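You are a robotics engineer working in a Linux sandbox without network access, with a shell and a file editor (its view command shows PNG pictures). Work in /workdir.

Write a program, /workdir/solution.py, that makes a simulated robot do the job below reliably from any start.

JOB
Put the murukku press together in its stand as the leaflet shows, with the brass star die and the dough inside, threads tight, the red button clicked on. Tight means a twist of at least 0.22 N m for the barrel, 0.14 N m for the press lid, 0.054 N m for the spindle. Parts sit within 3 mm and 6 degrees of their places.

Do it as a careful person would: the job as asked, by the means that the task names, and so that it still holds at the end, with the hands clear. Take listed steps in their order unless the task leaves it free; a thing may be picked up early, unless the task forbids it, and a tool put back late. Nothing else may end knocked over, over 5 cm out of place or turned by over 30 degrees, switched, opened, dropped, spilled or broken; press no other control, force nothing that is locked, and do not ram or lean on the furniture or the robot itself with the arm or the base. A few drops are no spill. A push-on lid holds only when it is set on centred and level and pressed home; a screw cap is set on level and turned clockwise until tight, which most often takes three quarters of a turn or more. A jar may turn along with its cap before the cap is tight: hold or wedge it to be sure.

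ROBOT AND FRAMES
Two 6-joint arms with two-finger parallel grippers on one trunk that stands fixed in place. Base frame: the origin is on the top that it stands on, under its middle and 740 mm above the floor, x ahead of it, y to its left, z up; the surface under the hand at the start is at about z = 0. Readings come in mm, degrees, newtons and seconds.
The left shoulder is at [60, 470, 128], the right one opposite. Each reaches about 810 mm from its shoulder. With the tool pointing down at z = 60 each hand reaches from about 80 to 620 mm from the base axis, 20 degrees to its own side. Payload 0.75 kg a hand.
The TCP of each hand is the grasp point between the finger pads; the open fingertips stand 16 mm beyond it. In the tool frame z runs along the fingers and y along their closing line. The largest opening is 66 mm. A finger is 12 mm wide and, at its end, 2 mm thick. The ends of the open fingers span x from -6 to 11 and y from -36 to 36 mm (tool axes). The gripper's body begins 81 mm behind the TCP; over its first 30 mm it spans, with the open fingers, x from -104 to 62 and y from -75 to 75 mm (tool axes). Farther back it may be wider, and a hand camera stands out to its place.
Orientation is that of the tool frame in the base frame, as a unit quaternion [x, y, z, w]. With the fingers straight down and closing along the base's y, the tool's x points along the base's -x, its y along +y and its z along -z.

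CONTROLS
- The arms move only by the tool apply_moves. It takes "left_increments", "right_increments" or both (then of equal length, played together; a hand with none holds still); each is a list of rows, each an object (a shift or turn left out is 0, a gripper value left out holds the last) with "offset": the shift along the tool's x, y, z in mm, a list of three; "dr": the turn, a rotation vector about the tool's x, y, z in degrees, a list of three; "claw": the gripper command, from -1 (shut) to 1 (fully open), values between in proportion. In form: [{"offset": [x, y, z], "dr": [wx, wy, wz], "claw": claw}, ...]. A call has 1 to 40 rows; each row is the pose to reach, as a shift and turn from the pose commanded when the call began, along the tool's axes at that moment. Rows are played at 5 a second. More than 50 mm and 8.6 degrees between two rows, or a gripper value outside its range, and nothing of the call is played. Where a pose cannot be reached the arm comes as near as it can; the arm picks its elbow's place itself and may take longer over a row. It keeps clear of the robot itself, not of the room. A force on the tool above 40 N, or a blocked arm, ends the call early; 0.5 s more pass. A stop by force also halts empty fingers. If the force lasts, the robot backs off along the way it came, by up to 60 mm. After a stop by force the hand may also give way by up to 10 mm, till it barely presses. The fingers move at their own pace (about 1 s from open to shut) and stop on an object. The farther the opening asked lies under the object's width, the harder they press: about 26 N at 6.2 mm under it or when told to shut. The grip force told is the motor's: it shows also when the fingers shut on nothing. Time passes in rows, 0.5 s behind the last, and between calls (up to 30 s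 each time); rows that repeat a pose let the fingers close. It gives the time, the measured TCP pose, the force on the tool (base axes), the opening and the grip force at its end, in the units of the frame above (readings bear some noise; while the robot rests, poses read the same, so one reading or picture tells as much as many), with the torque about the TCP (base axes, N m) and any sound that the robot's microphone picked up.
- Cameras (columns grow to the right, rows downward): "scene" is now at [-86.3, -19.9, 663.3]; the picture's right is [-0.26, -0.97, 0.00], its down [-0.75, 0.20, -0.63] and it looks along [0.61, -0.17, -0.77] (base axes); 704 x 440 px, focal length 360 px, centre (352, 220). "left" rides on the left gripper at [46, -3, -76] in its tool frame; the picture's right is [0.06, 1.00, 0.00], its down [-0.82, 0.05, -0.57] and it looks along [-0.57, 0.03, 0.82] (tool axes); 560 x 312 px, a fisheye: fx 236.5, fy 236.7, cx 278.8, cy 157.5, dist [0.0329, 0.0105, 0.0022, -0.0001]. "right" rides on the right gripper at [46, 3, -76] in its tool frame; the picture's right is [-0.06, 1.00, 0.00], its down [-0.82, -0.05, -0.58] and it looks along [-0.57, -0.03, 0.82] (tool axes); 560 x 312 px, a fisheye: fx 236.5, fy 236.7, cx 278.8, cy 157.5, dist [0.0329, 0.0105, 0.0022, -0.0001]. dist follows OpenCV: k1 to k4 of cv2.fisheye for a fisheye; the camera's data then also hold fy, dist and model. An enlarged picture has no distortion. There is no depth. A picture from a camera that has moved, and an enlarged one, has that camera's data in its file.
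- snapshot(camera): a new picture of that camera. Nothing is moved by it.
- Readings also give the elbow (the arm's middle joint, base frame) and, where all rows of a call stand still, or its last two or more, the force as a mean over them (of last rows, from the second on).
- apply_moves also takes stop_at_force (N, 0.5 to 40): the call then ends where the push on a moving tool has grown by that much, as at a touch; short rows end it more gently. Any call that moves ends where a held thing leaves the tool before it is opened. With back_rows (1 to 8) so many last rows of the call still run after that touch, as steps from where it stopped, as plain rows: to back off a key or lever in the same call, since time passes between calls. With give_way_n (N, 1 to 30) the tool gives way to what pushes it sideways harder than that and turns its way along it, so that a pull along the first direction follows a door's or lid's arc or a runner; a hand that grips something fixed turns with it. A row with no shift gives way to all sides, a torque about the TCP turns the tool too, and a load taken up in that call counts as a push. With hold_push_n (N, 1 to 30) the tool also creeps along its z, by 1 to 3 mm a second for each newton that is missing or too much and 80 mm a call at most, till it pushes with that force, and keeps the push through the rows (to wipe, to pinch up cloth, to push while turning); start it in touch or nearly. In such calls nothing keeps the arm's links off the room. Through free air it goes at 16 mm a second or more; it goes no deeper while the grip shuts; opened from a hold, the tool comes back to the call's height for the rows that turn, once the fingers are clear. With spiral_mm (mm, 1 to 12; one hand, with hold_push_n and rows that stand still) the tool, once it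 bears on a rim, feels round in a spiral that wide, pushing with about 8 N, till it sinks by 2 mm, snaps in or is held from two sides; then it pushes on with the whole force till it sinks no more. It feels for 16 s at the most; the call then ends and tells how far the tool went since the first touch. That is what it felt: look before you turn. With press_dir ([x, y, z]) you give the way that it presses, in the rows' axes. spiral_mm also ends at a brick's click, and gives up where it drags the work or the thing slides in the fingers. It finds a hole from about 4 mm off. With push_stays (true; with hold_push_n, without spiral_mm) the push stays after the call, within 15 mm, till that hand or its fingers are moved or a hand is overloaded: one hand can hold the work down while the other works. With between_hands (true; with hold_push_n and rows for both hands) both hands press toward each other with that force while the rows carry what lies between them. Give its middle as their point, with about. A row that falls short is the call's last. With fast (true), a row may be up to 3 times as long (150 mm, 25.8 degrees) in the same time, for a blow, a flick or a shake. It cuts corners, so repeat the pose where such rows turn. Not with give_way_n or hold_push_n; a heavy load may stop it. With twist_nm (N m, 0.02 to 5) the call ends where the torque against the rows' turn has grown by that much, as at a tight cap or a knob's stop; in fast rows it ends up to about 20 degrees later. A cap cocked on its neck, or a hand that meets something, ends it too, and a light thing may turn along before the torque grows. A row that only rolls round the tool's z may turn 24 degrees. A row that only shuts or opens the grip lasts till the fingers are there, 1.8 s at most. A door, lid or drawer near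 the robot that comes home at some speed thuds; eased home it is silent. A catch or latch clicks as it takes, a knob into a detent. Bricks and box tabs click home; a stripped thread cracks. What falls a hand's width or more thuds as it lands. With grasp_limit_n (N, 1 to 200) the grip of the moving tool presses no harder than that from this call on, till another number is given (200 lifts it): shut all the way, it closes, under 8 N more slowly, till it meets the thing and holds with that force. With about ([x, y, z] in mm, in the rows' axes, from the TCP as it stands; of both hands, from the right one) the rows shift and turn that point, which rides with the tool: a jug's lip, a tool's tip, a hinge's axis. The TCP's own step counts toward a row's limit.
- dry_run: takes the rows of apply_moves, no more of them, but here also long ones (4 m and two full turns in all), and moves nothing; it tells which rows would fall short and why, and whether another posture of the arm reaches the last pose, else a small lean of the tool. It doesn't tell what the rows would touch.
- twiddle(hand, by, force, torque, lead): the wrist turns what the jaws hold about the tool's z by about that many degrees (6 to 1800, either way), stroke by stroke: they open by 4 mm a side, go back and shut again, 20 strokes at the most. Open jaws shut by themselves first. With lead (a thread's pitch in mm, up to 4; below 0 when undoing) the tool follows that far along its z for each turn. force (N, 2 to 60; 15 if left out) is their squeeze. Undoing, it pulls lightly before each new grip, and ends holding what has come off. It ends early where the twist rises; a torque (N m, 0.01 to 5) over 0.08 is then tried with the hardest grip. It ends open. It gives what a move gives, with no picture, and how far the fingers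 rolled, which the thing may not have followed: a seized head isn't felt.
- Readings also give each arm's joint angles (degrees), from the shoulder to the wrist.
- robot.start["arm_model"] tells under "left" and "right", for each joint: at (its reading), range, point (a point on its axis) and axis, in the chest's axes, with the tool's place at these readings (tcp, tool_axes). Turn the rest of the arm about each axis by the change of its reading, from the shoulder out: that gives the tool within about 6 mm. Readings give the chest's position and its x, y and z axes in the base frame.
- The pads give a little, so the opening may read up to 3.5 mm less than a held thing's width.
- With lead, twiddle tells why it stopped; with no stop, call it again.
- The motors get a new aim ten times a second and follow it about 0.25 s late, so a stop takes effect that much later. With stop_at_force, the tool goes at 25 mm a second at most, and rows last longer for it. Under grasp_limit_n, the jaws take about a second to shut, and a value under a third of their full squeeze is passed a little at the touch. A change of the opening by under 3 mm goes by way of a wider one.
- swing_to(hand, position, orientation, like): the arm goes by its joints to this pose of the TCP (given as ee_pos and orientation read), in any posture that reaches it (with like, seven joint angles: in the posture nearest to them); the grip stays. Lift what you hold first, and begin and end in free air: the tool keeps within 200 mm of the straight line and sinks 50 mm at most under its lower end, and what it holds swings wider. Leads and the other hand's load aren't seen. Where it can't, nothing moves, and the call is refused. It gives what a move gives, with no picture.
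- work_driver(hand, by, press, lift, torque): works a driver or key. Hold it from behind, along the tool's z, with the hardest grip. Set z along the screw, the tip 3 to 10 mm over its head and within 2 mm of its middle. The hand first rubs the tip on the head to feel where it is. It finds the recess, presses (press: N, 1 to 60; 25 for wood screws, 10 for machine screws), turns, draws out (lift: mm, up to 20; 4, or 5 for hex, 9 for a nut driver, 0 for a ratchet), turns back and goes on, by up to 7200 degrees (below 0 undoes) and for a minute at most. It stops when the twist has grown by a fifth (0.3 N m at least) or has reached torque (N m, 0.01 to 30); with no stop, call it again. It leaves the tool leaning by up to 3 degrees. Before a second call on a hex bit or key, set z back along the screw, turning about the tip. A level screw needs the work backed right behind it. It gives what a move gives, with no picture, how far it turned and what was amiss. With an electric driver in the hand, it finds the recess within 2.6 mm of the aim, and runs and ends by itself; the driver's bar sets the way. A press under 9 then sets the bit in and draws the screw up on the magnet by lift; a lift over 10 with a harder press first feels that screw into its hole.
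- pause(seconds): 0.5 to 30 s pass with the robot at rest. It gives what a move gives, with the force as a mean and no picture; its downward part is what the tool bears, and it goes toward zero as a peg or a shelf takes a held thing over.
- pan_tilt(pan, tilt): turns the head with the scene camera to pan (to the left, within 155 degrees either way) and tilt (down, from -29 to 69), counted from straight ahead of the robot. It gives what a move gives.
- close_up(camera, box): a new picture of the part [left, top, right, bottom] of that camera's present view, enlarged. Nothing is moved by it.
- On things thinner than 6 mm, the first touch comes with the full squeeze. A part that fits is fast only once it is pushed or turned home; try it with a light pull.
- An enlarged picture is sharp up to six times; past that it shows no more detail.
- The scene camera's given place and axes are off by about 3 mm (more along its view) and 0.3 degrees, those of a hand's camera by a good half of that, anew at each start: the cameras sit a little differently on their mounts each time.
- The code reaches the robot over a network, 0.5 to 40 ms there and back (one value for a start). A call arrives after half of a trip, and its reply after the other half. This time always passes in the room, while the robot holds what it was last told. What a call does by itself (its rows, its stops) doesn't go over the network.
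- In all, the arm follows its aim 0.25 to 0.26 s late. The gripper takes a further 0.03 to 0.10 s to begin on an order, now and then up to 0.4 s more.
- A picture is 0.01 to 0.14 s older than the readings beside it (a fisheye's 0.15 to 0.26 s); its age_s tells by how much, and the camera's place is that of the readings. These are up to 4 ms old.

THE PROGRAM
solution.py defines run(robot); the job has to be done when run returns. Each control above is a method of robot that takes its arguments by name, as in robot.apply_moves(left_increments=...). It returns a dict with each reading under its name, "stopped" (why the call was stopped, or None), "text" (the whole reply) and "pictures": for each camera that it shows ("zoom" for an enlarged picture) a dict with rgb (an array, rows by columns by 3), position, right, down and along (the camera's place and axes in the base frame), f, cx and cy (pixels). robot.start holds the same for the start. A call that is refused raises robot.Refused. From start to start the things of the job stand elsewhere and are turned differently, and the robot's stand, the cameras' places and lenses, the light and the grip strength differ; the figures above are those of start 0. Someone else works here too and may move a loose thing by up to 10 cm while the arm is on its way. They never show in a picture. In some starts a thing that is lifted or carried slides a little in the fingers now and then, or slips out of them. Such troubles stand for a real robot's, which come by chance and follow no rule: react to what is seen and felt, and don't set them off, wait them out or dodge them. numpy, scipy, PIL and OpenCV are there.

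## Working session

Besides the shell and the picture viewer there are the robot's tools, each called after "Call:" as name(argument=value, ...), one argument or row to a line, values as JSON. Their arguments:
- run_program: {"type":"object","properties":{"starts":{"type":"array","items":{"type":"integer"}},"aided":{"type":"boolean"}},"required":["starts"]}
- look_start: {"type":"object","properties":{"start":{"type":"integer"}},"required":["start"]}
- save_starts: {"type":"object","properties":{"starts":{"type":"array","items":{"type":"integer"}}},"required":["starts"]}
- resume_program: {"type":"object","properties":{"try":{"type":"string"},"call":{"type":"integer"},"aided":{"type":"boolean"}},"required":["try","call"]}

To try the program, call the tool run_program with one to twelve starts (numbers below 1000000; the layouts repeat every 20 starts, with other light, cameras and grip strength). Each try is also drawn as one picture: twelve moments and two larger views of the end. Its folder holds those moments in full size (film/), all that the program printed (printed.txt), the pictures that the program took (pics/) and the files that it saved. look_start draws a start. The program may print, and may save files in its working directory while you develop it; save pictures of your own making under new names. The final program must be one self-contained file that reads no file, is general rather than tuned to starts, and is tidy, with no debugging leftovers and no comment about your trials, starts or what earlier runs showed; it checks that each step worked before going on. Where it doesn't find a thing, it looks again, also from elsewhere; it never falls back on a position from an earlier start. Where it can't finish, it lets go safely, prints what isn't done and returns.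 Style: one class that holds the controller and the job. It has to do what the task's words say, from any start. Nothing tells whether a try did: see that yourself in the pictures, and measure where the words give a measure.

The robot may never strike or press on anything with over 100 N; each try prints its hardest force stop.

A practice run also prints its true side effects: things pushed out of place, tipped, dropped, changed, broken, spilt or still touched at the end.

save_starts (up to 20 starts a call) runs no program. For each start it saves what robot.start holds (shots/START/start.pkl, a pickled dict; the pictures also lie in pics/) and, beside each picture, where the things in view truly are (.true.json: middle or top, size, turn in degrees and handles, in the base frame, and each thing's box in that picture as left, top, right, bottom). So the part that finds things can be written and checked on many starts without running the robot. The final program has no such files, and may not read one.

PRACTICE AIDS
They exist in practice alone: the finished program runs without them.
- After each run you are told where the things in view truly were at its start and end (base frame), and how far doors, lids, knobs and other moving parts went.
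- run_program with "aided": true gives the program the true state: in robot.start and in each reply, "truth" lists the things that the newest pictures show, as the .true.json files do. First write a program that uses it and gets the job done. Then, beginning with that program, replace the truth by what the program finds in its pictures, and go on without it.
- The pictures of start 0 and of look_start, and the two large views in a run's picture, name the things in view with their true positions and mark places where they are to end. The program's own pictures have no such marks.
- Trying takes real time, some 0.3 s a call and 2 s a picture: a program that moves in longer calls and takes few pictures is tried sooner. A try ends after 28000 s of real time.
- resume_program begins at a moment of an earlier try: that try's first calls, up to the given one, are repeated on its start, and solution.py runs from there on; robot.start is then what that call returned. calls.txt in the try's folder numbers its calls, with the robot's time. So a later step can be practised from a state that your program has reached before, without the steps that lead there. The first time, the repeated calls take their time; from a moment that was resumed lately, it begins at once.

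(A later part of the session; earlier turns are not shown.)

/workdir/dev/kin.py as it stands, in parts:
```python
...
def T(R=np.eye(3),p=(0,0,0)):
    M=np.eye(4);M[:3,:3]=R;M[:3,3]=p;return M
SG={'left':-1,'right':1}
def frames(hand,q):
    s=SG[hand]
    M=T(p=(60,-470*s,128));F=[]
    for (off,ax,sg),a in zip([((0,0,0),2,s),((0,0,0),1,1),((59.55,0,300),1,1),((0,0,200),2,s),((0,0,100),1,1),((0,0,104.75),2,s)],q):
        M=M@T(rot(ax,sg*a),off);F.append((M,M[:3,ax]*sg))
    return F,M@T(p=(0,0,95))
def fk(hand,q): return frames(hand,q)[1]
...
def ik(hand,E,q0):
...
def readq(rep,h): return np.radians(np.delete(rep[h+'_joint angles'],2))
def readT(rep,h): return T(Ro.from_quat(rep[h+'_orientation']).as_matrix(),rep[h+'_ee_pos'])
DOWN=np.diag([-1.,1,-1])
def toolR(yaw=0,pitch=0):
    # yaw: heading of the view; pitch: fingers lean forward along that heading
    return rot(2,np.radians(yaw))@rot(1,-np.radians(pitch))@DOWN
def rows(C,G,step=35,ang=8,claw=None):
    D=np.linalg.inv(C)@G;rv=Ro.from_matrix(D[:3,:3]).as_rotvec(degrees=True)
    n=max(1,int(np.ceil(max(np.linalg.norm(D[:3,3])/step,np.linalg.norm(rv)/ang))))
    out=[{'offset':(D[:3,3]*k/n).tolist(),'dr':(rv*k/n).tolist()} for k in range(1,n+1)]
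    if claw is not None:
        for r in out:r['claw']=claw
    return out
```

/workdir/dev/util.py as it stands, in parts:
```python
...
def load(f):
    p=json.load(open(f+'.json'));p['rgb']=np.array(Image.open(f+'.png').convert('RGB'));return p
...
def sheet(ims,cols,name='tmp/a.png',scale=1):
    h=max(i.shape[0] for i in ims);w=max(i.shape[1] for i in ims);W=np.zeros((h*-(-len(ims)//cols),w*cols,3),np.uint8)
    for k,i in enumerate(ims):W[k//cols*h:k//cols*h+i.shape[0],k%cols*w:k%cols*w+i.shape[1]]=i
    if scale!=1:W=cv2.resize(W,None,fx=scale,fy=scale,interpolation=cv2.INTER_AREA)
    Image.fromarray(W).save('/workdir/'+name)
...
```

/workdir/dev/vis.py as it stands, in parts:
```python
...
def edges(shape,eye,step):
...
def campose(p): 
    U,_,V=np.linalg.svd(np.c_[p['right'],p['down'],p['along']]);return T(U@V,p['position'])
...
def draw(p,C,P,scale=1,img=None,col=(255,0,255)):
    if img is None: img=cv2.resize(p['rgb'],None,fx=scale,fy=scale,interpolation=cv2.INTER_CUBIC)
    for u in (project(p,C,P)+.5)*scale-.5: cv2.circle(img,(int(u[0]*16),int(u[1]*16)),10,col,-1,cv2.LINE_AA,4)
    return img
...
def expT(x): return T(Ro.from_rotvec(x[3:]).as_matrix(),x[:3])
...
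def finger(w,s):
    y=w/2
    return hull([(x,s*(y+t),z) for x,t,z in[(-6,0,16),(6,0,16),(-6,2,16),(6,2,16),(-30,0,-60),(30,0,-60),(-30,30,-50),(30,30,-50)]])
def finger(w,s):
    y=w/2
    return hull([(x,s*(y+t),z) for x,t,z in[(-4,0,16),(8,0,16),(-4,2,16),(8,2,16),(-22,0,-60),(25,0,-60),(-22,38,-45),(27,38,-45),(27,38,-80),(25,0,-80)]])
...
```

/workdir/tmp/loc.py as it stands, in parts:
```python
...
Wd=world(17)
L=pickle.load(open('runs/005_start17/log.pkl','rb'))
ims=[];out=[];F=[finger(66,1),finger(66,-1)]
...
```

View /workdir/tmp/a.png

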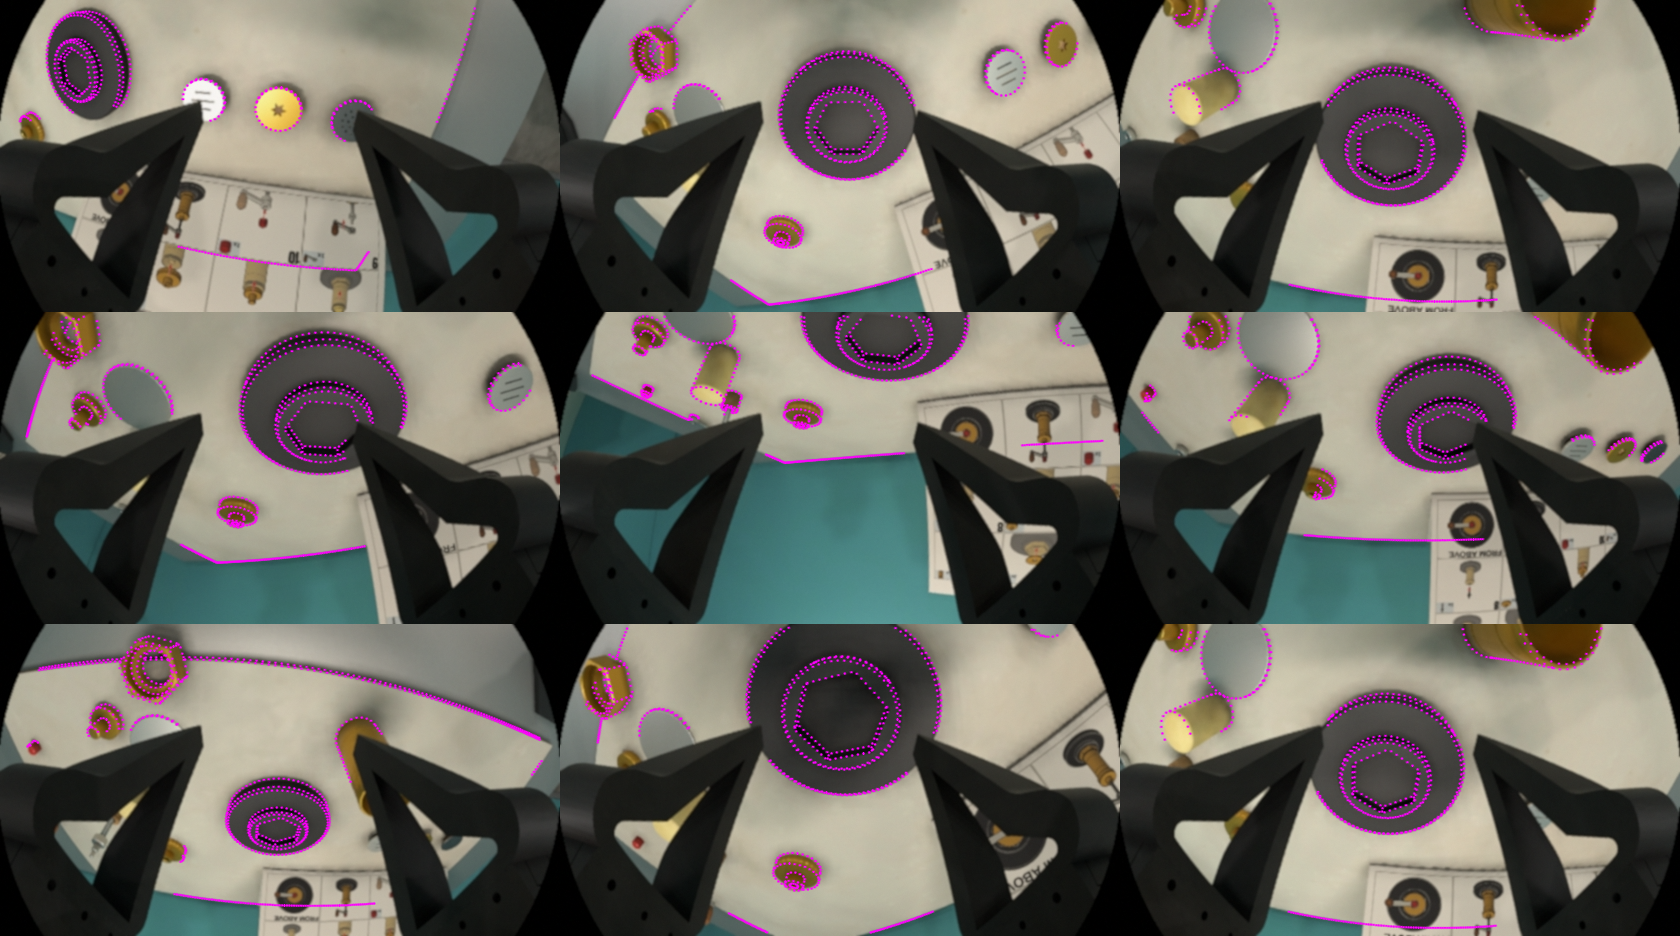

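```bash
cd /workdir; cat > tmp/an2.py <<'EOF'
import sys,time; sys.path.insert(0,'/workdir/dev')
from util import *
O=pickle.load(open('tmp/loc.pkl','rb'))
pq=O[0][0]
for q,H,cov,M in O:
    print(np.degrees(q).round(),'dq',np.degrees(q-pq).round(1),'err',np.degrees(ik('left',H,q)-q),M[:3,3]);pq=q
EOF
python3 tmp/an2.py
```

```text
[ 23.  -0. 101.   0.  80.  23.] dq [0. 0. 0. 0. 0. 0.] err [-2.68 -0.8   0.45  4.22  0.25  0.65] [ 45.89  -2.57 -74.95]
[40. 12. 86.  0. 83. 10.] dq [ 16.7  12.7 -15.4  -0.2   3.3 -12.6] err [-2.65 -0.6   0.77  4.54  0.45  2.07] [ 46.16  -2.61 -75.24]
[52. 23. 70.  0. 88. 11.] dq [ 11.8  10.8 -15.7   0.2   5.1   1.3] err [-2.61 -0.78  1.    4.53  0.35  1.41] [ 46.53  -2.29 -75.03]
[55. 25. 74.  0. 82. 55.] dq [ 3.4  1.6  3.6 -0.2 -6.1 43.3] err [-1.93  0.13 -0.9   4.24  1.74  0.55] [ 46.19  -2.28 -74.73]
[55. 26. 73.  0. 83. 54.] dq [-0.5  1.2 -0.8 -0.   0.4 -0.4] err [-1.73  0.09 -0.49  4.31  1.22  1.92] [ 45.9   -2.39 -75.1 ]
[55. 26. 74.  0. 82. 55.] dq [ 0.3  0.1  1.   0.1 -0.6  0.2] err [-1.9  -0.12 -0.18  4.42  0.92  1.73] [ 46.14  -2.53 -74.75]
[55. 24. 76.  0. 81. 55.] dq [-0.  -1.5  2.5 -0.1 -1.   0.1] err [-1.76  0.11 -0.49  4.32  1.18  1.78] [ 45.95  -2.38 -75.06]
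[55. 25. 75.  0. 82. 55.] dq [ 0.   0.3 -1.8  0.   1.2  0. ] err [-1.81  0.07 -0.41  4.3   1.19  1.84] [ 46.1   -2.38 -75.23]
[55. 25. 73.  0. 84. 55.] dq [ 0.   0.1 -1.9 -0.1  1.9  0. ] err [-1.82  0.09 -0.44  4.32  1.2   1.8 ] [ 46.2   -2.73 -75.15]
[55. 25. 74.  0. 82. 55.] dq [ 0.  -0.   0.9  0.1 -1.8  0. ] err [-1.77  0.24 -0.82  4.24  1.55  1.84] [ 46.1   -2.89 -75.16]
[55. 25. 74. -0. 82. -4.] dq [  0.    0.3   0.3  -0.1  -0.2 -59.2] err [-1.94 -0.19 -0.05  4.9   0.81  2.86] [ 46.61  -2.3  -74.98]
[55. 25. 74.  0. 82. 85.] dq [ 0.1  0.   0.1  0.1  0.3 88.9] err [-1.83 -0.22  0.22  4.27  0.58  0.71] [ 46.07  -2.5  -75.09]
[58. 14. 95. -7. 55. 21.] dq [  2.9 -11.3  20.6  -7.4 -27.8 -63.5] err [-1.92  0.2  -0.78  4.38  1.64  2.77] [ 46.94  -2.23 -75.21]
[ 61.   1. 111. -31.  30.  43.] dq [  3.5 -12.2  16.7 -23.9 -24.4  22.4] err [-1.97  0.28 -0.93  6.5   1.82 -0.02] [ 47.14  -1.95 -75.06]
[ 68.  21.  78. -18.  71.  61.] dq [  6.1  19.8 -32.9  13.4  41.1  17.7] err [-1.9  -1.11  1.61  3.63 -1.04  1.25] [ 46.53  -2.58 -75.14]
[64. 16. 76. -0. 91. 64.] dq [-3.4 -5.1 -2.8 17.5 19.4  2.5] err [-1.84 -0.33  0.47  3.86  0.13  1.57] [ 46.03  -2.55 -75.22]
[76. 16. 82. -9. 80. 76.] dq [ 11.4  -0.4   6.7  -8.9 -10.2  12.8] err [-2.36 -0.35  0.16  4.83  1.1   1.16] [ 46.26  -2.73 -74.68]
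[ 63. -22. 122.  -7.  74.  45.] dq [-12.3 -38.   39.4   2.1  -6.4 -31.5] err [-1.93  0.43 -0.61  4.52  0.54  1.63] [ 46.48  -1.82 -75.18]
[ 17. -28. 124.   7.  77. -44.] dq [-46.6  -5.5   2.7  13.9   3.3 -89.5] err [-1.85  0.35 -0.5   4.3   0.78  1.99] [ 47.04  -2.25 -74.94]
[ 31.  12.  82.   0.  87. -88.] dq [ 14.4  39.9 -42.5  -6.6   9.8 -43.8] err [-1.9  -1.11  1.17  4.51  0.15  2.57] [ 46.82  -1.97 -75.18]
[  37.   30.   62.   -0.   89. -103.] dq [  5.7  17.6 -19.4  -0.2   1.9 -14.2] err [-1.89 -1.33  1.48  4.39  0.39  2.47] [ 47.07  -2.36 -74.77]
[49. 34. 63. -0. 84. -1.] dq [ 12.5   4.4   0.2  -0.   -4.6 101.2] err [-2.07 -0.15 -0.02  4.56  0.64  0.57] [ 46.16  -2.24 -75.19]
[49. 36. 60. -0. 85. -2.] dq [-0.5  1.3 -2.3 -0.   1.  -0.2] err [-1.81 -0.01 -0.12  4.54  0.62  1.6 ] [ 46.8   -2.16 -75.17]
[49. 36. 62.  0. 84. -1.] dq [ 0.3  0.   1.9  0.1 -1.2  0.2] err [-1.91 -0.09  0.03  4.56  0.54  1.53] [ 46.38  -2.58 -75.32]
[49. 34. 64.  0. 84. -2.] dq [-0.2 -1.5  2.2  0.  -0.6 -0.1] err [-1.76  0.08 -0.21  4.58  0.65  1.66] [ 46.77  -2.23 -75.13]
[49. 34. 63. -0. 84. -1.] dq [ 0.3 -0.  -1.7 -0.1  0.9  0.2] err [-1.92 -0.1   0.04  4.57  0.57  1.58] [ 46.37  -2.21 -75.18]
[49. 34. 61.  0. 86. -1.] dq [-0.   0.3 -1.4  0.2  1.5  0.1] err [-1.9  -0.12  0.06  4.6   0.55  1.59] [ 46.25  -2.67 -74.86]
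[49. 34. 61.  0. 85. -1.] dq [ 0.1  0.  -0.1 -0.1 -1.  -0. ] err [-1.85 -0.01 -0.15  4.57  0.71  1.61] [ 46.46  -2.53 -74.9 ]
[49. 34. 52.  0. 95. -1.] dq [ 0.   0.1 -9.2  0.  10.4  0. ] err [-1.89  0.05  0.75  4.59 -0.23  1.56] [ 46.49  -2.4  -75.44]
[49. 13. 85.  0. 55. -1.] dq [  0.1 -21.7  32.9   0.2 -40.8   0.6] err [-1.71  0.67 -1.71  4.34  2.81  1.84] [ 47.37  -2.11 -75.3 ]
[55. 25. 75. -0. 82. 55.] dq [  5.8  11.8 -10.1  -0.4  27.1  55.6] err [-1.78 -0.06 -0.45  3.96  0.94  1.15] [ 45.79  -2.38 -75.18]
```

```bash
cd /workdir; cat > tmp/an2.py <<'EOF'
import sys,time; sys.path.insert(0,'/workdir/dev')
from util import *
from scipy.optimize import least_squares
O=pickle.load(open('tmp/loc.pkl','rb'))
L=pickle.load(open('runs/005_start17/log.pkl','rb'))
h='left'
M0=O[27][3]
pq=readq(L[0][3],h);D=[];i=0;play=np.zeros(6)
hist=[]
for e in L[1:]:
    if e[0]!='pic':
        q=ik(h,readT(e[3],h),readq(e[3],h));hist.append(q);continue
    q0,H,cov,M=O[i];i+=1
    q=ik(h,campose(e[2])@np.linalg.inv(M0),q0)
    D.append((q,H@M@np.linalg.inv(M0),len(hist)))
hist=np.array([pq]+hist)
def plays(b):
    s=np.zeros(6);out=[]
    for d in np.diff(hist,axis=0): s=np.clip(s+d,-b,b);out.append(s)
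    return out
def grav(q):
    F,E=frames(h,q);ms=[(F[1][0]@[20,0,200,1],.8),(F[2][0]@[0,0,100,1],.35),(F[3][0]@[0,0,50,1],.4),(F[4][0]@[0,0,40,1],.1),(E@[-10,0,-100,1],.7)]
    first=[1,2,3,4,5]
    return np.array([sum(m*9.81e-3*np.cross(c[:3]-F[j][0][:3,3],[0,0,-1])@F[j][1] for (c,m),f in zip(ms,first) if f>=j) for j in range(6)])
G=[grav(d[0]) for d in D]
def res(x,use):
    x=x*use;r=[];pl=plays(np.radians(abs(x[24:30])))
    for (q,H,n),g in zip(D,G):
        P=expT(np.r_[x[12:15],np.radians(x[15:18])])@fk(h,q+np.radians(x[:6]+x[18:24]*g)-pl[n-1])@expT(np.r_[x[6:9],np.radians(x[9:12])])
        r.append(np.r_[H[:3,3]-P[:3,3],2*Ro.from_matrix(H[:3,:3]@P[:3,:3].T).as_rotvec(degrees=True)])
    return np.r_[np.ravel(r),x*.05]
for name,u in[('off',[1,0,0,0,0]),('off+tool',[1,1,0,0,0]),('off+grav',[1,0,0,1,0]),('off+tool+grav',[1,1,0,1,0]),('off+tool+play',[1,1,0,0,1]),('off+tool+grav+play',[1,1,0,1,1]),('all',[1,1,1,1,1])]:
    use=np.repeat(u,6);s=least_squares(res,np.r_[np.zeros(24),np.full(6,.2)],args=(use,),max_nfev=15)
    r=s.fun[:-30].reshape(-1,6);print(name,r.std(0));print((s.x*use).reshape(5,6)[np.array(u)>0])
print(r)
EOF
python3 tmp/an2.py
```

```text
off [1.32 2.09 1.36 0.56 0.8  1.2 ]
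[[-1.89 -0.09 -0.12  4.32  0.86  1.72]]
off+tool [1.08 2.07 1.38 0.57 0.81 1.21]
[[-1.85 -0.16 -0.06  4.22  1.02  0.89]
 [-0.96 -0.39  0.28  0.2  -0.1  -0.88]]
off+grav [1.23 2.07 1.31 0.64 0.86 1.19]
[[-1.9  -0.35 -2.27  4.37  0.88  1.72]
 [-0.    0.03  0.6  -1.18 -1.38  7.81]]
off+tool+grav [1.09 2.05 1.31 0.63 0.81 1.2 ]
[[-1.86 -0.56 -2.29  4.24  1.06  0.88]
 [-1.2  -0.42  0.73  0.16 -0.09 -0.88]
 [ 0.    0.04  0.61  0.8  -0.8   8.44]]
off+tool+play [1.05 1.84 1.33 0.6  0.77 0.77]
[[-1.8  -0.16  0.05  4.17  0.87  1.  ]
 [-0.81 -0.39 -0.09  0.19 -0.03 -1.01]
 [ 0.09  0.08  0.13  0.25  0.06  0.55]]
off+tool+grav+play [1.06 1.82 1.25 0.63 0.76 0.77]
[[-1.82 -0.62 -0.9   4.16  0.95  0.99]
 [-1.15 -0.47  0.47  0.15 -0.06 -1.  ]
 [-0.    0.05  0.26  1.35 -0.55  0.15]
 [ 0.1   0.09  0.12  0.27  0.08  0.56]]
all [0.96 1.76 1.29 0.58 0.72 0.77]
[[-1.49  0.29 -2.66  4.13  0.62  0.95]
 [-1.81 -0.39  1.67  0.02  0.01 -0.95]
 [ 0.24  0.86  4.57 -0.13  0.12  0.43]
 [ 0.   -0.    0.65  0.59 -0.26 -0.2 ]
 [ 0.09  0.1   0.1   0.22  0.08  0.54]]
[[-0.28  2.75  0.52 -0.61 -1.27  0.11]
 [ 0.5   4.57 -0.55 -0.27  0.24  0.67]
 [ 1.43  4.81  0.28 -0.44  0.56  1.41]
 [-0.25 -0.5   1.25  0.91  0.34 -1.91]
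 [-0.19 -1.01  0.54  0.68  0.21 -0.01]
 [-1.12 -0.99 -0.36  0.22  0.34  0.12]
 [-0.7  -1.12  0.8   0.45  0.1   0.31]
 [-0.74 -1.16  0.29  0.72  0.34  0.48]
 [-0.68 -1.23  0.27  0.76  0.27  0.43]
 [-1.16 -1.6   0.64  0.9   0.39  0.38]
 [-0.65  0.07 -0.31 -0.3   0.85  0.95]
 [-1.76 -0.97 -1.72  0.51  0.22 -1.61]
 [ 0.48  0.6   0.7   0.81  0.19  0.55]
 [-1.07 -0.42 -1.62  0.49  1.8   0.38]
 [ 0.07  1.01 -0.26 -1.35 -1.84 -1.26]
 [ 0.81  0.22 -0.03 -0.44 -0.87  0.5 ]
 [ 1.21  3.06  0.2   0.54  0.57  0.49]
 [ 0.75 -2.87 -0.83 -0.7   0.2  -1.21]
 [ 1.55 -1.18 -0.46 -0.57 -0.15 -0.82]
 [-1.13  1.08  0.81 -0.42 -0.65  0.15]
 [-1.17  1.9   2.71  0.12 -0.18 -0.16]
 [ 1.5   0.71 -0.46 -0.22 -0.11 -1.37]
 [ 1.43 -0.18 -0.24 -0.09 -0.1  -0.02]
 [ 0.26 -0.43 -1.07 -0.16  0.07  0.1 ]
 [ 0.71 -0.79  0.07 -0.41 -0.01  0.07]
 [ 0.57 -0.36 -0.27 -0.08 -0.02  0.24]
 [ 0.08 -0.92  1.11 -0.58  0.09  0.35]
 [ 0.16 -0.74 -0.13 -0.22  0.09  0.23]
 [ 0.48 -1.23 -5.02 -0.24  0.26  0.28]
 [-1.88 -1.91  1.79  0.9   1.87  0.03]
 [ 0.8  -1.19  1.35  0.61 -1.06 -1.05]]
```

```bash
cd /workdir
cat > solution.py <<'EOF'
import sys; sys.path.insert(0,'/workdir/dev')
from kin import *
import pickle,time
def run(robot):
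    t00=time.time();print(time.strftime('%X'))
    log=[]
    rep=robot.start
    cmd={h:T(DOWN,rep[h+'_ee_pos']) for h in SG}
    def go(G,**k):
        R={h:rows(cmd[h],G[h],**k) for h in G};n=max(len(r) for r in R.values())
        r=robot.apply_moves(**{h+'_increments':R[h]+[R[h][-1]]*(n-len(R[h])+3) for h in G})
        cmd.update(G)
        if r['stopped']: print(r['text'])
        return r
    G={'left':T(toolR(-30),(300,260,190)),'right':T(toolR(30),(300,-200,190))}
    for c in(1,0.3,-0.3,-1):
        r=go(G,claw=c);r=robot.pause(seconds=1)
        for h in G:
            log.append((h,r,robot.snapshot(camera=h)['pictures'][h]))
            if c in(1,-0.3):log.append((h,r,robot.close_up(camera=h,box=[150,80,410,240])['pictures']['zoom']))
    for G in [{'left':T(toolR(-90,45),(260,150,300)),'right':T(toolR(0,0),(260,-150,300))},{'left':T(toolR(-90,0),(260,150,300)),'right':T(toolR(90,80),(260,-150,300))}]:
        r=go(G,claw=1)
        log.append(('scene',r,robot.snapshot(camera='scene')['pictures']['scene']))
    pickle.dump(log,open('log.pkl','wb'));print(time.strftime('%X'))
EOF
```

```text
(no output)
```

Call:
run_program(
  starts=[1,4,7,9,12,15],
)

```text
start 1: the program ran to its end; ended at 21 s after 24 calls; force stops 0; side effects: none; picture: runs/006_start1/film.png
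truly, at the start (base frame, mm): die cup middle [184.0, 182.0, 21.0], turned 152.0 degrees; star die middle [425.0, 330.0, 26.0], turned -90.0 degrees; dough roll middle [212.0, 73.0, 42.0], turned 2.0 degrees; piston middle [373.0, -61.0, 28.0], turned 46.0 degrees; press crank middle [534.0, -247.0, 36.0], turned -108.0 degrees; barrel middle [336.0, 333.0, 60.0], turned -81.0 degrees; press lid middle [451.0, -33.0, 26.0], turned 89.0 degrees; spindle middle [415.0, -170.0, 59.0], turned -90.0 degrees; end button middle [505.0, -313.0, 20.0], turned 81.0 degrees; iron stand middle [395.0, 80.0, 26.0], turned -90.0 degrees; press board middle [460.0, 80.0, 19.0], turned -90.0 degrees; ribbon die middle [425.0, 250.0, 26.0], turned -90.0 degrees; leaflet middle [628.0, 280.0, 145.0], turned -90.0 degrees; sev die middle [425.0, 410.0, 26.0], turned -90.0 degrees
truly, at the end (base frame, mm): die cup middle [184.0, 182.0, 21.0], turned 152.0 degrees; star die middle [425.0, 330.0, 26.0], turned -90.0 degrees; dough roll middle [212.0, 73.0, 42.0], turned 2.0 degrees; piston middle [373.0, -61.0, 28.0], turned 46.0 degrees; press crank middle [534.0, -247.0, 36.0], turned -108.0 degrees; barrel middle [336.0, 333.0, 60.0], turned -81.0 degrees; press lid middle [451.0, -33.0, 26.0], turned 89.0 degrees; spindle middle [415.0, -170.0, 59.0], turned -90.0 degrees; iron stand middle [395.0, 80.0, 26.0], turned -90.0 degrees; ribbon die middle [425.0, 250.0, 26.0], turned -90.0 degrees; press board middle [460.0, 80.0, 19.0], turned -90.0 degrees; sev die middle [425.0, 410.0, 26.0], turned -90.0 degrees; leaflet middle [628.0, 280.0, 145.0], turned -90.0 degrees
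17:59:47
18:00:35

start 4: the program ran to its end; ended at 21 s after 24 calls; force stops 0; side effects: none; picture: runs/006_start4/film.png
truly, at the start (base frame, mm): die cup middle [268.0, 230.0, 24.0], turned 168.0 degrees; star die middle [425.0, 330.0, 26.0], turned -90.0 degrees; dough roll middle [286.0, 142.0, 42.0], turned -142.0 degrees; piston middle [267.0, -92.0, 30.0], turned 33.0 degrees; press crank middle [364.0, -78.0, 36.0], turned -96.0 degrees; barrel middle [265.0, 388.0, 60.0], turned -144.0 degrees; press lid middle [385.0, -357.0, 26.0], turned 101.0 degrees; spindle middle [415.0, -170.0, 59.0], turned -90.0 degrees; end button middle [464.0, -194.0, 20.0], turned 175.0 degrees; iron stand middle [395.0, 80.0, 26.0], turned -90.0 degrees; ribbon die middle [425.0, 250.0, 26.0], turned -90.0 degrees; press board middle [460.0, 80.0, 19.0], turned -90.0 degrees; leaflet middle [628.0, 280.0, 145.0], turned -90.0 degrees; sev die middle [425.0, 410.0, 26.0], turned -90.0 degrees
truly, at the end (base frame, mm): die cup middle [268.0, 230.0, 24.0], turned 168.0 degrees; star die middle [425.0, 330.0, 26.0], turned -90.0 degrees; dough roll middle [286.0, 142.0, 42.0], turned -142.0 degrees; piston middle [267.0, -92.0, 30.0], turned 33.0 degrees; press crank middle [364.0, -78.0, 36.0], turned -96.0 degrees; barrel middle [265.0, 388.0, 60.0], turned -144.0 degrees; press lid middle [385.0, -357.0, 26.0], turned 101.0 degrees; spindle middle [415.0, -170.0, 59.0], turned -90.0 degrees; iron stand middle [395.0, 80.0, 26.0], turned -90.0 degrees; ribbon die middle [425.0, 250.0, 26.0], turned -90.0 degrees; press board middle [460.0, 80.0, 19.0], turned -90.0 degrees; sev die middle [425.0, 410.0, 26.0], turned -90.0 degrees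; leaflet middle [628.0, 280.0, 145.0], turned -90.0 degrees
18:00:09
18:00:59

start 7: the program ran to its end; ended at 21 s after 24 calls; force stops 0; side effects: none; picture: runs/006_start7/film.png
truly, at the start (base frame, mm): die cup middle [219.0, 33.0, 24.0], turned 70.0 degrees; star die middle [425.0, 330.0, 26.0], turned -90.0 degrees; dough roll middle [197.0, 195.0, 42.0], turned 176.0 degrees; piston middle [247.0, -248.0, 28.0], turned -35.0 degrees; press crank middle [403.0, -219.0, 36.0], turned 177.0 degrees; barrel middle [339.0, 303.0, 60.0], turned -103.0 degrees; press lid middle [204.0, -116.0, 26.0], turned -129.0 degrees; spindle middle [415.0, -170.0, 59.0], turned -90.0 degrees; end button middle [301.0, -29.0, 22.0], turned 35.0 degrees; iron stand middle [395.0, 80.0, 26.0], turned -90.0 degrees; press board middle [460.0, 80.0, 19.0], turned -90.0 degrees; ribbon die middle [425.0, 250.0, 26.0], turned -90.0 degrees; leaflet middle [628.0, 280.0, 145.0], turned -90.0 degrees; sev die middle [425.0, 410.0, 26.0], turned -90.0 degrees
truly, at the end (base frame, mm): die cup middle [219.0, 33.0, 24.0], turned 70.0 degrees; star die middle [425.0, 330.0, 26.0], turned -90.0 degrees; dough roll middle [197.0, 195.0, 42.0], turned 176.0 degrees; piston middle [247.0, -248.0, 28.0], turned -35.0 degrees; press crank middle [403.0, -219.0, 36.0], turned 177.0 degrees; barrel middle [339.0, 303.0, 60.0], turned -103.0 degrees; press lid middle [204.0, -116.0, 26.0], turned -129.0 degrees; spindle middle [415.0, -170.0, 59.0], turned -90.0 degrees; end button middle [301.0, -29.0, 22.0], turned 35.0 degrees; iron stand middle [395.0, 80.0, 26.0], turned -90.0 degrees; ribbon die middle [425.0, 250.0, 26.0], turned -90.0 degrees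; press board middle [460.0, 80.0, 19.0], turned -90.0 degrees; sev die middle [425.0, 410.0, 26.0], turned -90.0 degrees; leaflet middle [628.0, 280.0, 145.0], turned -90.0 degrees
18:00:08
18:00:59

start 9: the program ran to its end; ended at 22 s after 24 calls; force stops 0; side effects: none; picture: runs/006_start9/film.png
truly, at the start (base frame, mm): die cup middle [244.0, 167.0, 24.0], turned 94.0 degrees; star die middle [425.0, 330.0, 26.0], turned -90.0 degrees; dough roll middle [507.0, -246.0, 42.0], turned -151.0 degrees; piston middle [359.0, -80.0, 28.0], turned 5.0 degrees; press crank middle [487.0, -58.0, 36.0], turned 89.0 degrees; barrel middle [303.0, 391.0, 60.0], turned 70.0 degrees; press lid middle [208.0, -194.0, 26.0], turned 81.0 degrees; spindle middle [415.0, -170.0, 59.0], turned -90.0 degrees; end button middle [240.0, 6.0, 20.0], turned -104.0 degrees; iron stand middle [395.0, 80.0, 26.0], turned -90.0 degrees; press board middle [460.0, 80.0, 19.0], turned -90.0 degrees; ribbon die middle [425.0, 250.0, 26.0], turned -90.0 degrees; leaflet middle [628.0, 280.0, 145.0], turned -90.0 degrees; sev die middle [425.0, 410.0, 26.0], turned -90.0 degrees
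truly, at the end (base frame, mm): die cup middle [244.0, 167.0, 24.0], turned 94.0 degrees; star die middle [425.0, 330.0, 26.0], turned -90.0 degrees; dough roll middle [507.0, -246.0, 42.0], turned -151.0 degrees; piston middle [359.0, -80.0, 28.0], turned 5.0 degrees; press crank middle [487.0, -58.0, 36.0], turned 89.0 degrees; barrel middle [303.0, 391.0, 60.0], turned 70.0 degrees; press lid middle [208.0, -194.0, 26.0], turned 81.0 degrees; spindle middle [415.0, -170.0, 59.0], turned -90.0 degrees; end button middle [240.0, 6.0, 20.0], turned -104.0 degrees; iron stand middle [395.0, 80.0, 26.0], turned -90.0 degrees; ribbon die middle [425.0, 250.0, 26.0], turned -90.0 degrees; press board middle [460.0, 80.0, 19.0], turned -90.0 degrees; sev die middle [425.0, 410.0, 26.0], turned -90.0 degrees; leaflet middle [628.0, 280.0, 145.0], turned -90.0 degrees
17:59:47
18:00:39

start 12: the program ran to its end; ended at 21 s after 24 calls; force stops 0; side effects: none; picture: runs/006_start12/film.png
truly, at the start (base frame, mm): die cup middle [258.0, 55.0, 24.0], turned 41.0 degrees; star die middle [425.0, 330.0, 26.0], turned -90.0 degrees; dough roll middle [346.0, -98.0, 42.0], turned 95.0 degrees; piston middle [220.0, -211.0, 28.0], turned 76.0 degrees; press crank middle [205.0, -118.0, 36.0], turned 68.0 degrees; barrel middle [294.0, 313.0, 60.0], turned 69.0 degrees; press lid middle [482.0, -119.0, 26.0], turned -164.0 degrees; spindle middle [415.0, -170.0, 59.0], turned -90.0 degrees; end button middle [536.0, -236.0, 20.0], turned -33.0 degrees; iron stand middle [395.0, 80.0, 26.0], turned -90.0 degrees; press board middle [460.0, 80.0, 19.0], turned -90.0 degrees; ribbon die middle [425.0, 250.0, 26.0], turned -90.0 degrees; leaflet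 middle [628.0, 280.0, 145.0], turned -90.0 degrees; sev die middle [425.0, 410.0, 26.0], turned -90.0 degrees
truly, at the end (base frame, mm): die cup middle [258.0, 55.0, 24.0], turned 41.0 degrees; star die middle [425.0, 330.0, 26.0], turned -90.0 degrees; dough roll middle [346.0, -98.0, 42.0], turned 95.0 degrees; piston middle [220.0, -211.0, 28.0], turned 76.0 degrees; press crank middle [205.0, -118.0, 36.0], turned 68.0 degrees; barrel middle [294.0, 313.0, 60.0], turned 69.0 degrees; press lid middle [482.0, -119.0, 26.0], turned -164.0 degrees; spindle middle [415.0, -170.0, 59.0], turned -90.0 degrees; end button middle [536.0, -236.0, 20.0], turned -33.0 degrees; iron stand middle [395.0, 80.0, 26.0], turned -90.0 degrees; ribbon die middle [425.0, 250.0, 26.0], turned -90.0 degrees; press board middle [460.0, 80.0, 19.0], turned -90.0 degrees; sev die middle [425.0, 410.0, 26.0], turned -90.0 degrees; leaflet middle [628.0, 280.0, 145.0], turned -90.0 degrees
17:59:47
18:00:37

start 15: the program ran to its end; ended at 21 s after 24 calls; force stops 0; side effects: none; picture: runs/006_start15/film.png
truly, at the start (base frame, mm): die cup middle [212.0, 224.0, 24.0], turned 82.0 degrees; star die middle [425.0, 330.0, 26.0], turned -90.0 degrees; dough roll middle [233.0, 23.0, 42.0], turned 81.0 degrees; piston middle [428.0, -327.0, 28.0], turned 1.0 degrees; press crank middle [286.0, -286.0, 36.0], turned -41.0 degrees; barrel middle [218.0, 373.0, 60.0], turned 37.0 degrees; press lid middle [517.0, -70.0, 26.0], turned 81.0 degrees; spindle middle [415.0, -170.0, 59.0], turned -90.0 degrees; end button middle [493.0, -180.0, 20.0], turned -130.0 degrees; iron stand middle [395.0, 80.0, 26.0], turned -90.0 degrees; ribbon die middle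 [425.0, 250.0, 26.0], turned -90.0 degrees; press board middle [460.0, 80.0, 19.0], turned -90.0 degrees; leaflet middle [628.0, 280.0, 145.0], turned -90.0 degrees; sev die middle [425.0, 410.0, 26.0], turned -90.0 degrees
truly, at the end (base frame, mm): die cup middle [212.0, 224.0, 24.0], turned 82.0 degrees; star die middle [425.0, 330.0, 26.0], turned -90.0 degrees; dough roll middle [233.0, 23.0, 42.0], turned 81.0 degrees; piston middle [428.0, -327.0, 28.0], turned 1.0 degrees; press crank middle [286.0, -286.0, 36.0], turned -41.0 degrees; barrel middle [218.0, 373.0, 60.0], turned 37.0 degrees; press lid middle [517.0, -70.0, 26.0], turned 81.0 degrees; spindle middle [415.0, -170.0, 59.0], turned -90.0 degrees; end button middle [493.0, -180.0, 20.0], turned -130.0 degrees; iron stand middle [395.0, 80.0, 26.0], turned -90.0 degrees; ribbon die middle [425.0, 250.0, 26.0], turned -90.0 degrees; press board middle [460.0, 80.0, 19.0], turned -90.0 degrees; sev die middle [425.0, 410.0, 26.0], turned -90.0 degrees; leaflet middle [628.0, 280.0, 145.0], turned -90.0 degrees
17:59:46
18:00:30
```

```bash
cd /workdir; ls runs; cat runs/*/printed.txt | tail -12
```

```text
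002_start11
003_start17
004_start17
005_start17
006_start1
006_start12
006_start15
006_start4
006_start7
006_start9
17:59:47
18:00:35
17:59:47
18:00:37
17:59:46
18:00:30
18:00:09
18:00:59
18:00:08
18:00:59
17:59:47
18:00:39
```

```bash
cd /workdir; cat > tmp/ov.py <<'EOF'
import sys; sys.path.insert(0,'/workdir/dev')
from util import *
L=pickle.load(open('runs/006_start12/log.pkl','rb'))
ims=[]
G=[finger(66,1),finger(66,-1),box(-20,20,-75,75,-111,-81),box(30,62,-16,16,-105,-73),box(-104,-20,-25,25,-150,-81),box(-25,25,-25,25,-215,-111)]
for c,r,p in L[-2:]:
    C=campose(p);im=cv2.resize((255*(p['rgb']/255)**.5).astype(np.uint8),None,fx=2.5,fy=2.5,interpolation=cv2.INTER_CUBIC)
    for h in SG:
        P,D=edges(G,np.zeros(3),3.);draw(p,C,app(readT(r,h),P),2.5,im)
    ims.append(im[:800,100:1600])
sheet(ims,1)
EOF
python3 tmp/ov.py
```

```text
(no output)
```

View /workdir/tmp/a.png

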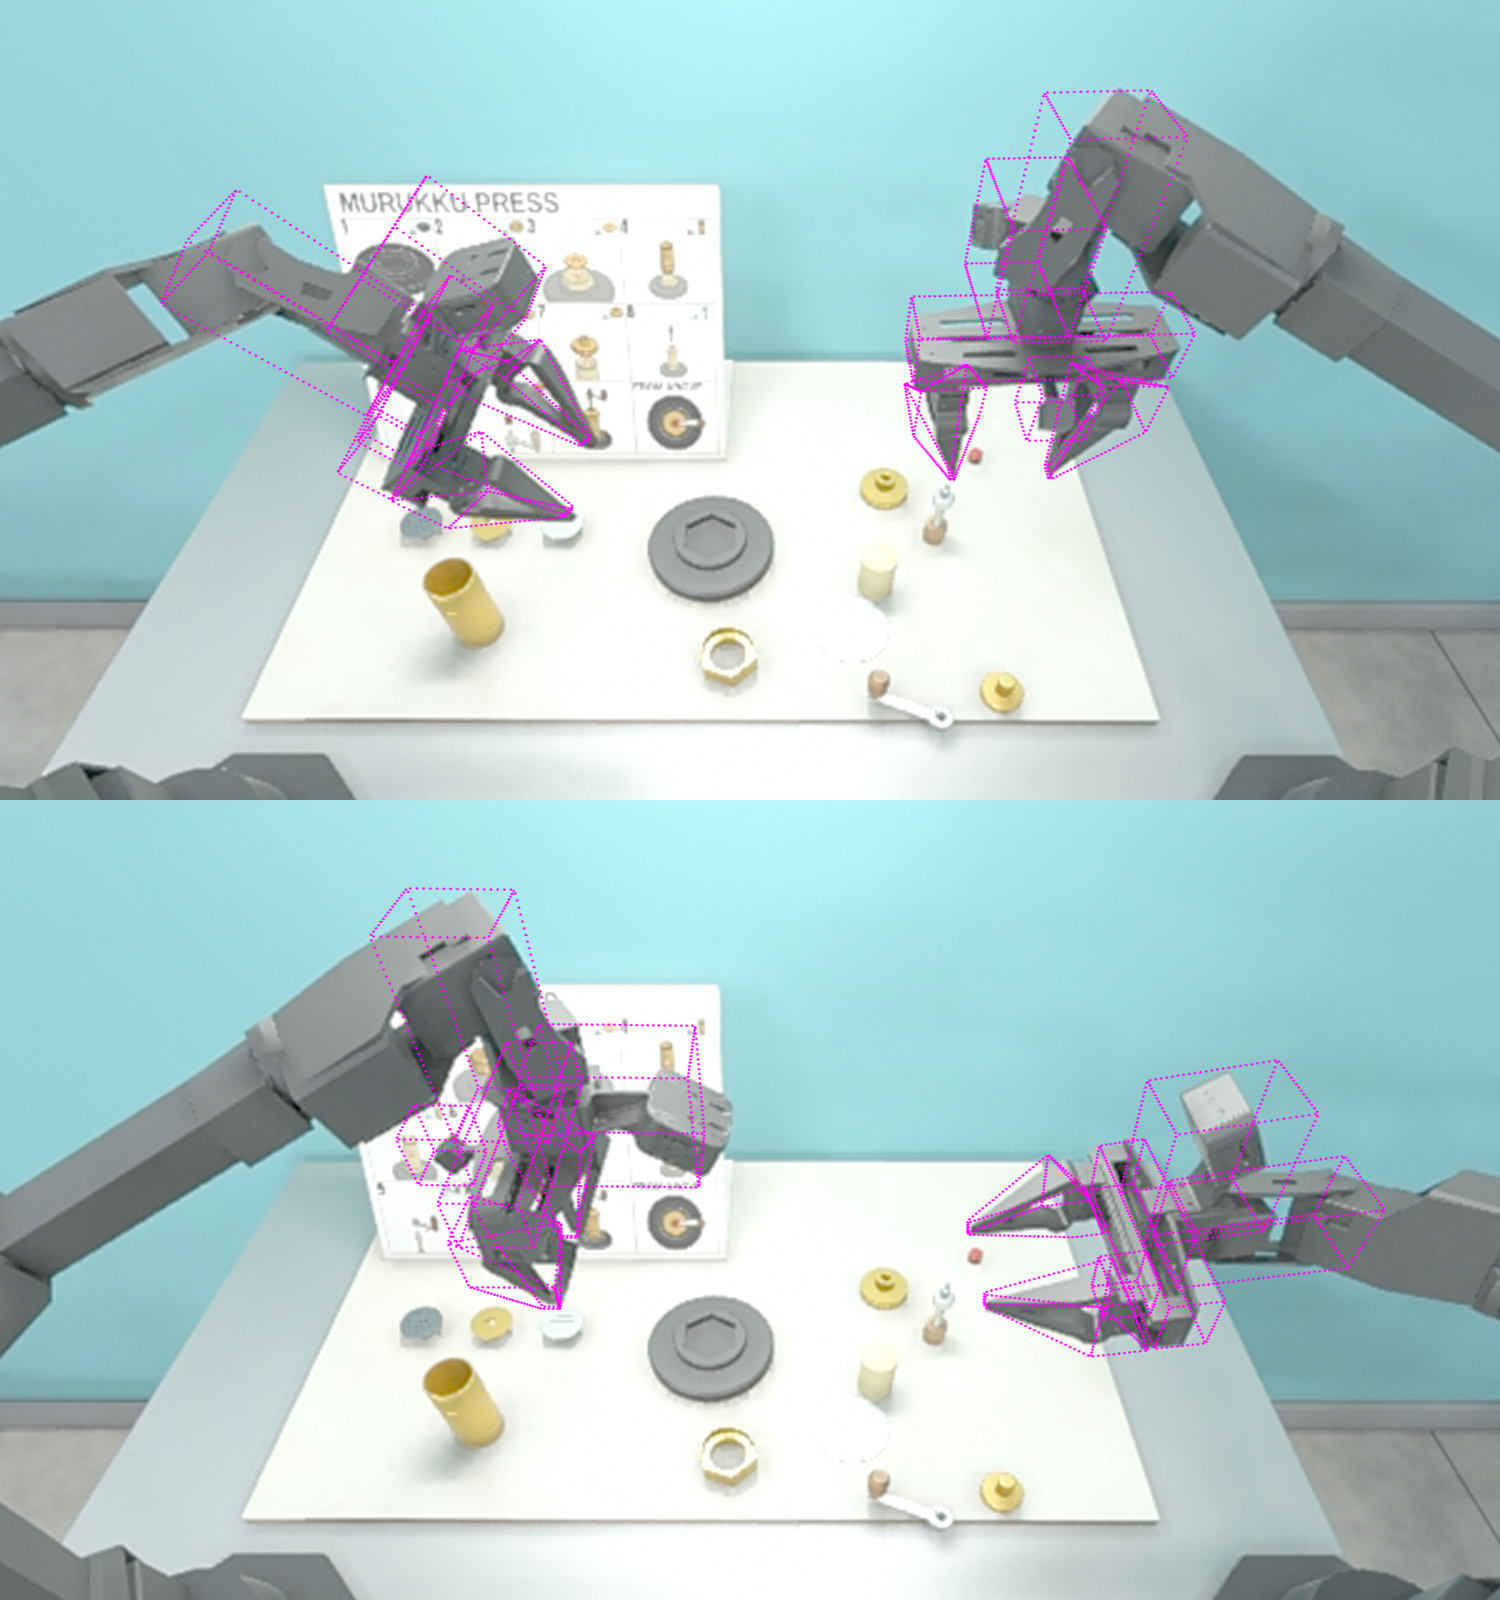

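```bash
cd /workdir; cat > tmp/ov.py <<'EOF'
import sys; sys.path.insert(0,'/workdir/dev')
from util import *
L=pickle.load(open('runs/006_start7/log.pkl','rb'))
ims=[]
for c,r,p in L[:-2]:
    print(c,r[c+'_gripper_width'],p['f'],p['cx'],p['cy'],p['rgb'].shape,(np.linalg.inv(readT(r,c))@campose(p))[:3,3],p['along'])
    if c=='left':
        im=(255*(p['rgb']/255)**.5).astype(np.uint8)
        ims.append(cv2.resize(im,(800,int(800*im.shape[0]/im.shape[1])),interpolation=cv2.INTER_CUBIC))
sheet(ims,2)
EOF
python3 tmp/ov.py
```

```text
left 65.7 236.5 278.8 157.5 (312, 560, 3) [ 46.68  -2.21 -75.08] [ 0.5  -0.25 -0.83]
left 65.7 444.3 276.7 274.0 (560, 560, 3) [ 46.68  -2.21 -75.08] [ 0.5  -0.25 -0.83]
right 66.2 236.5 278.8 157.5 (312, 560, 3) [ 46.2    4.23 -75.49] [ 0.5   0.25 -0.83]
right 66.2 444.3 276.7 274.0 (560, 560, 3) [ 46.2    4.23 -75.49] [ 0.5   0.25 -0.83]
left 43.0 236.5 278.8 157.5 (312, 560, 3) [ 46.63  -2.31 -75.08] [ 0.5  -0.25 -0.83]
right 43.0 236.5 278.8 157.5 (312, 560, 3) [ 45.99   3.99 -75.5 ] [ 0.5   0.25 -0.83]
left 23.2 236.5 278.8 157.5 (312, 560, 3) [ 46.35  -2.59 -75.1 ] [ 0.5  -0.25 -0.83]
left 23.2 444.3 276.7 274.0 (560, 560, 3) [ 46.35  -2.59 -75.1 ] [ 0.5  -0.25 -0.83]
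right 23.0 236.5 278.8 157.5 (312, 560, 3) [ 45.86   4.03 -75.6 ] [ 0.5   0.25 -0.83]
right 23.0 444.3 276.7 274.0 (560, 560, 3) [ 45.86   4.03 -75.6 ] [ 0.5   0.25 -0.83]
left 0.1 236.5 278.8 157.5 (312, 560, 3) [ 46.27  -2.39 -74.84] [ 0.5  -0.25 -0.83]
right 0.0 236.5 278.8 157.5 (312, 560, 3) [ 46.48   4.16 -75.69] [ 0.5   0.25 -0.83]
```

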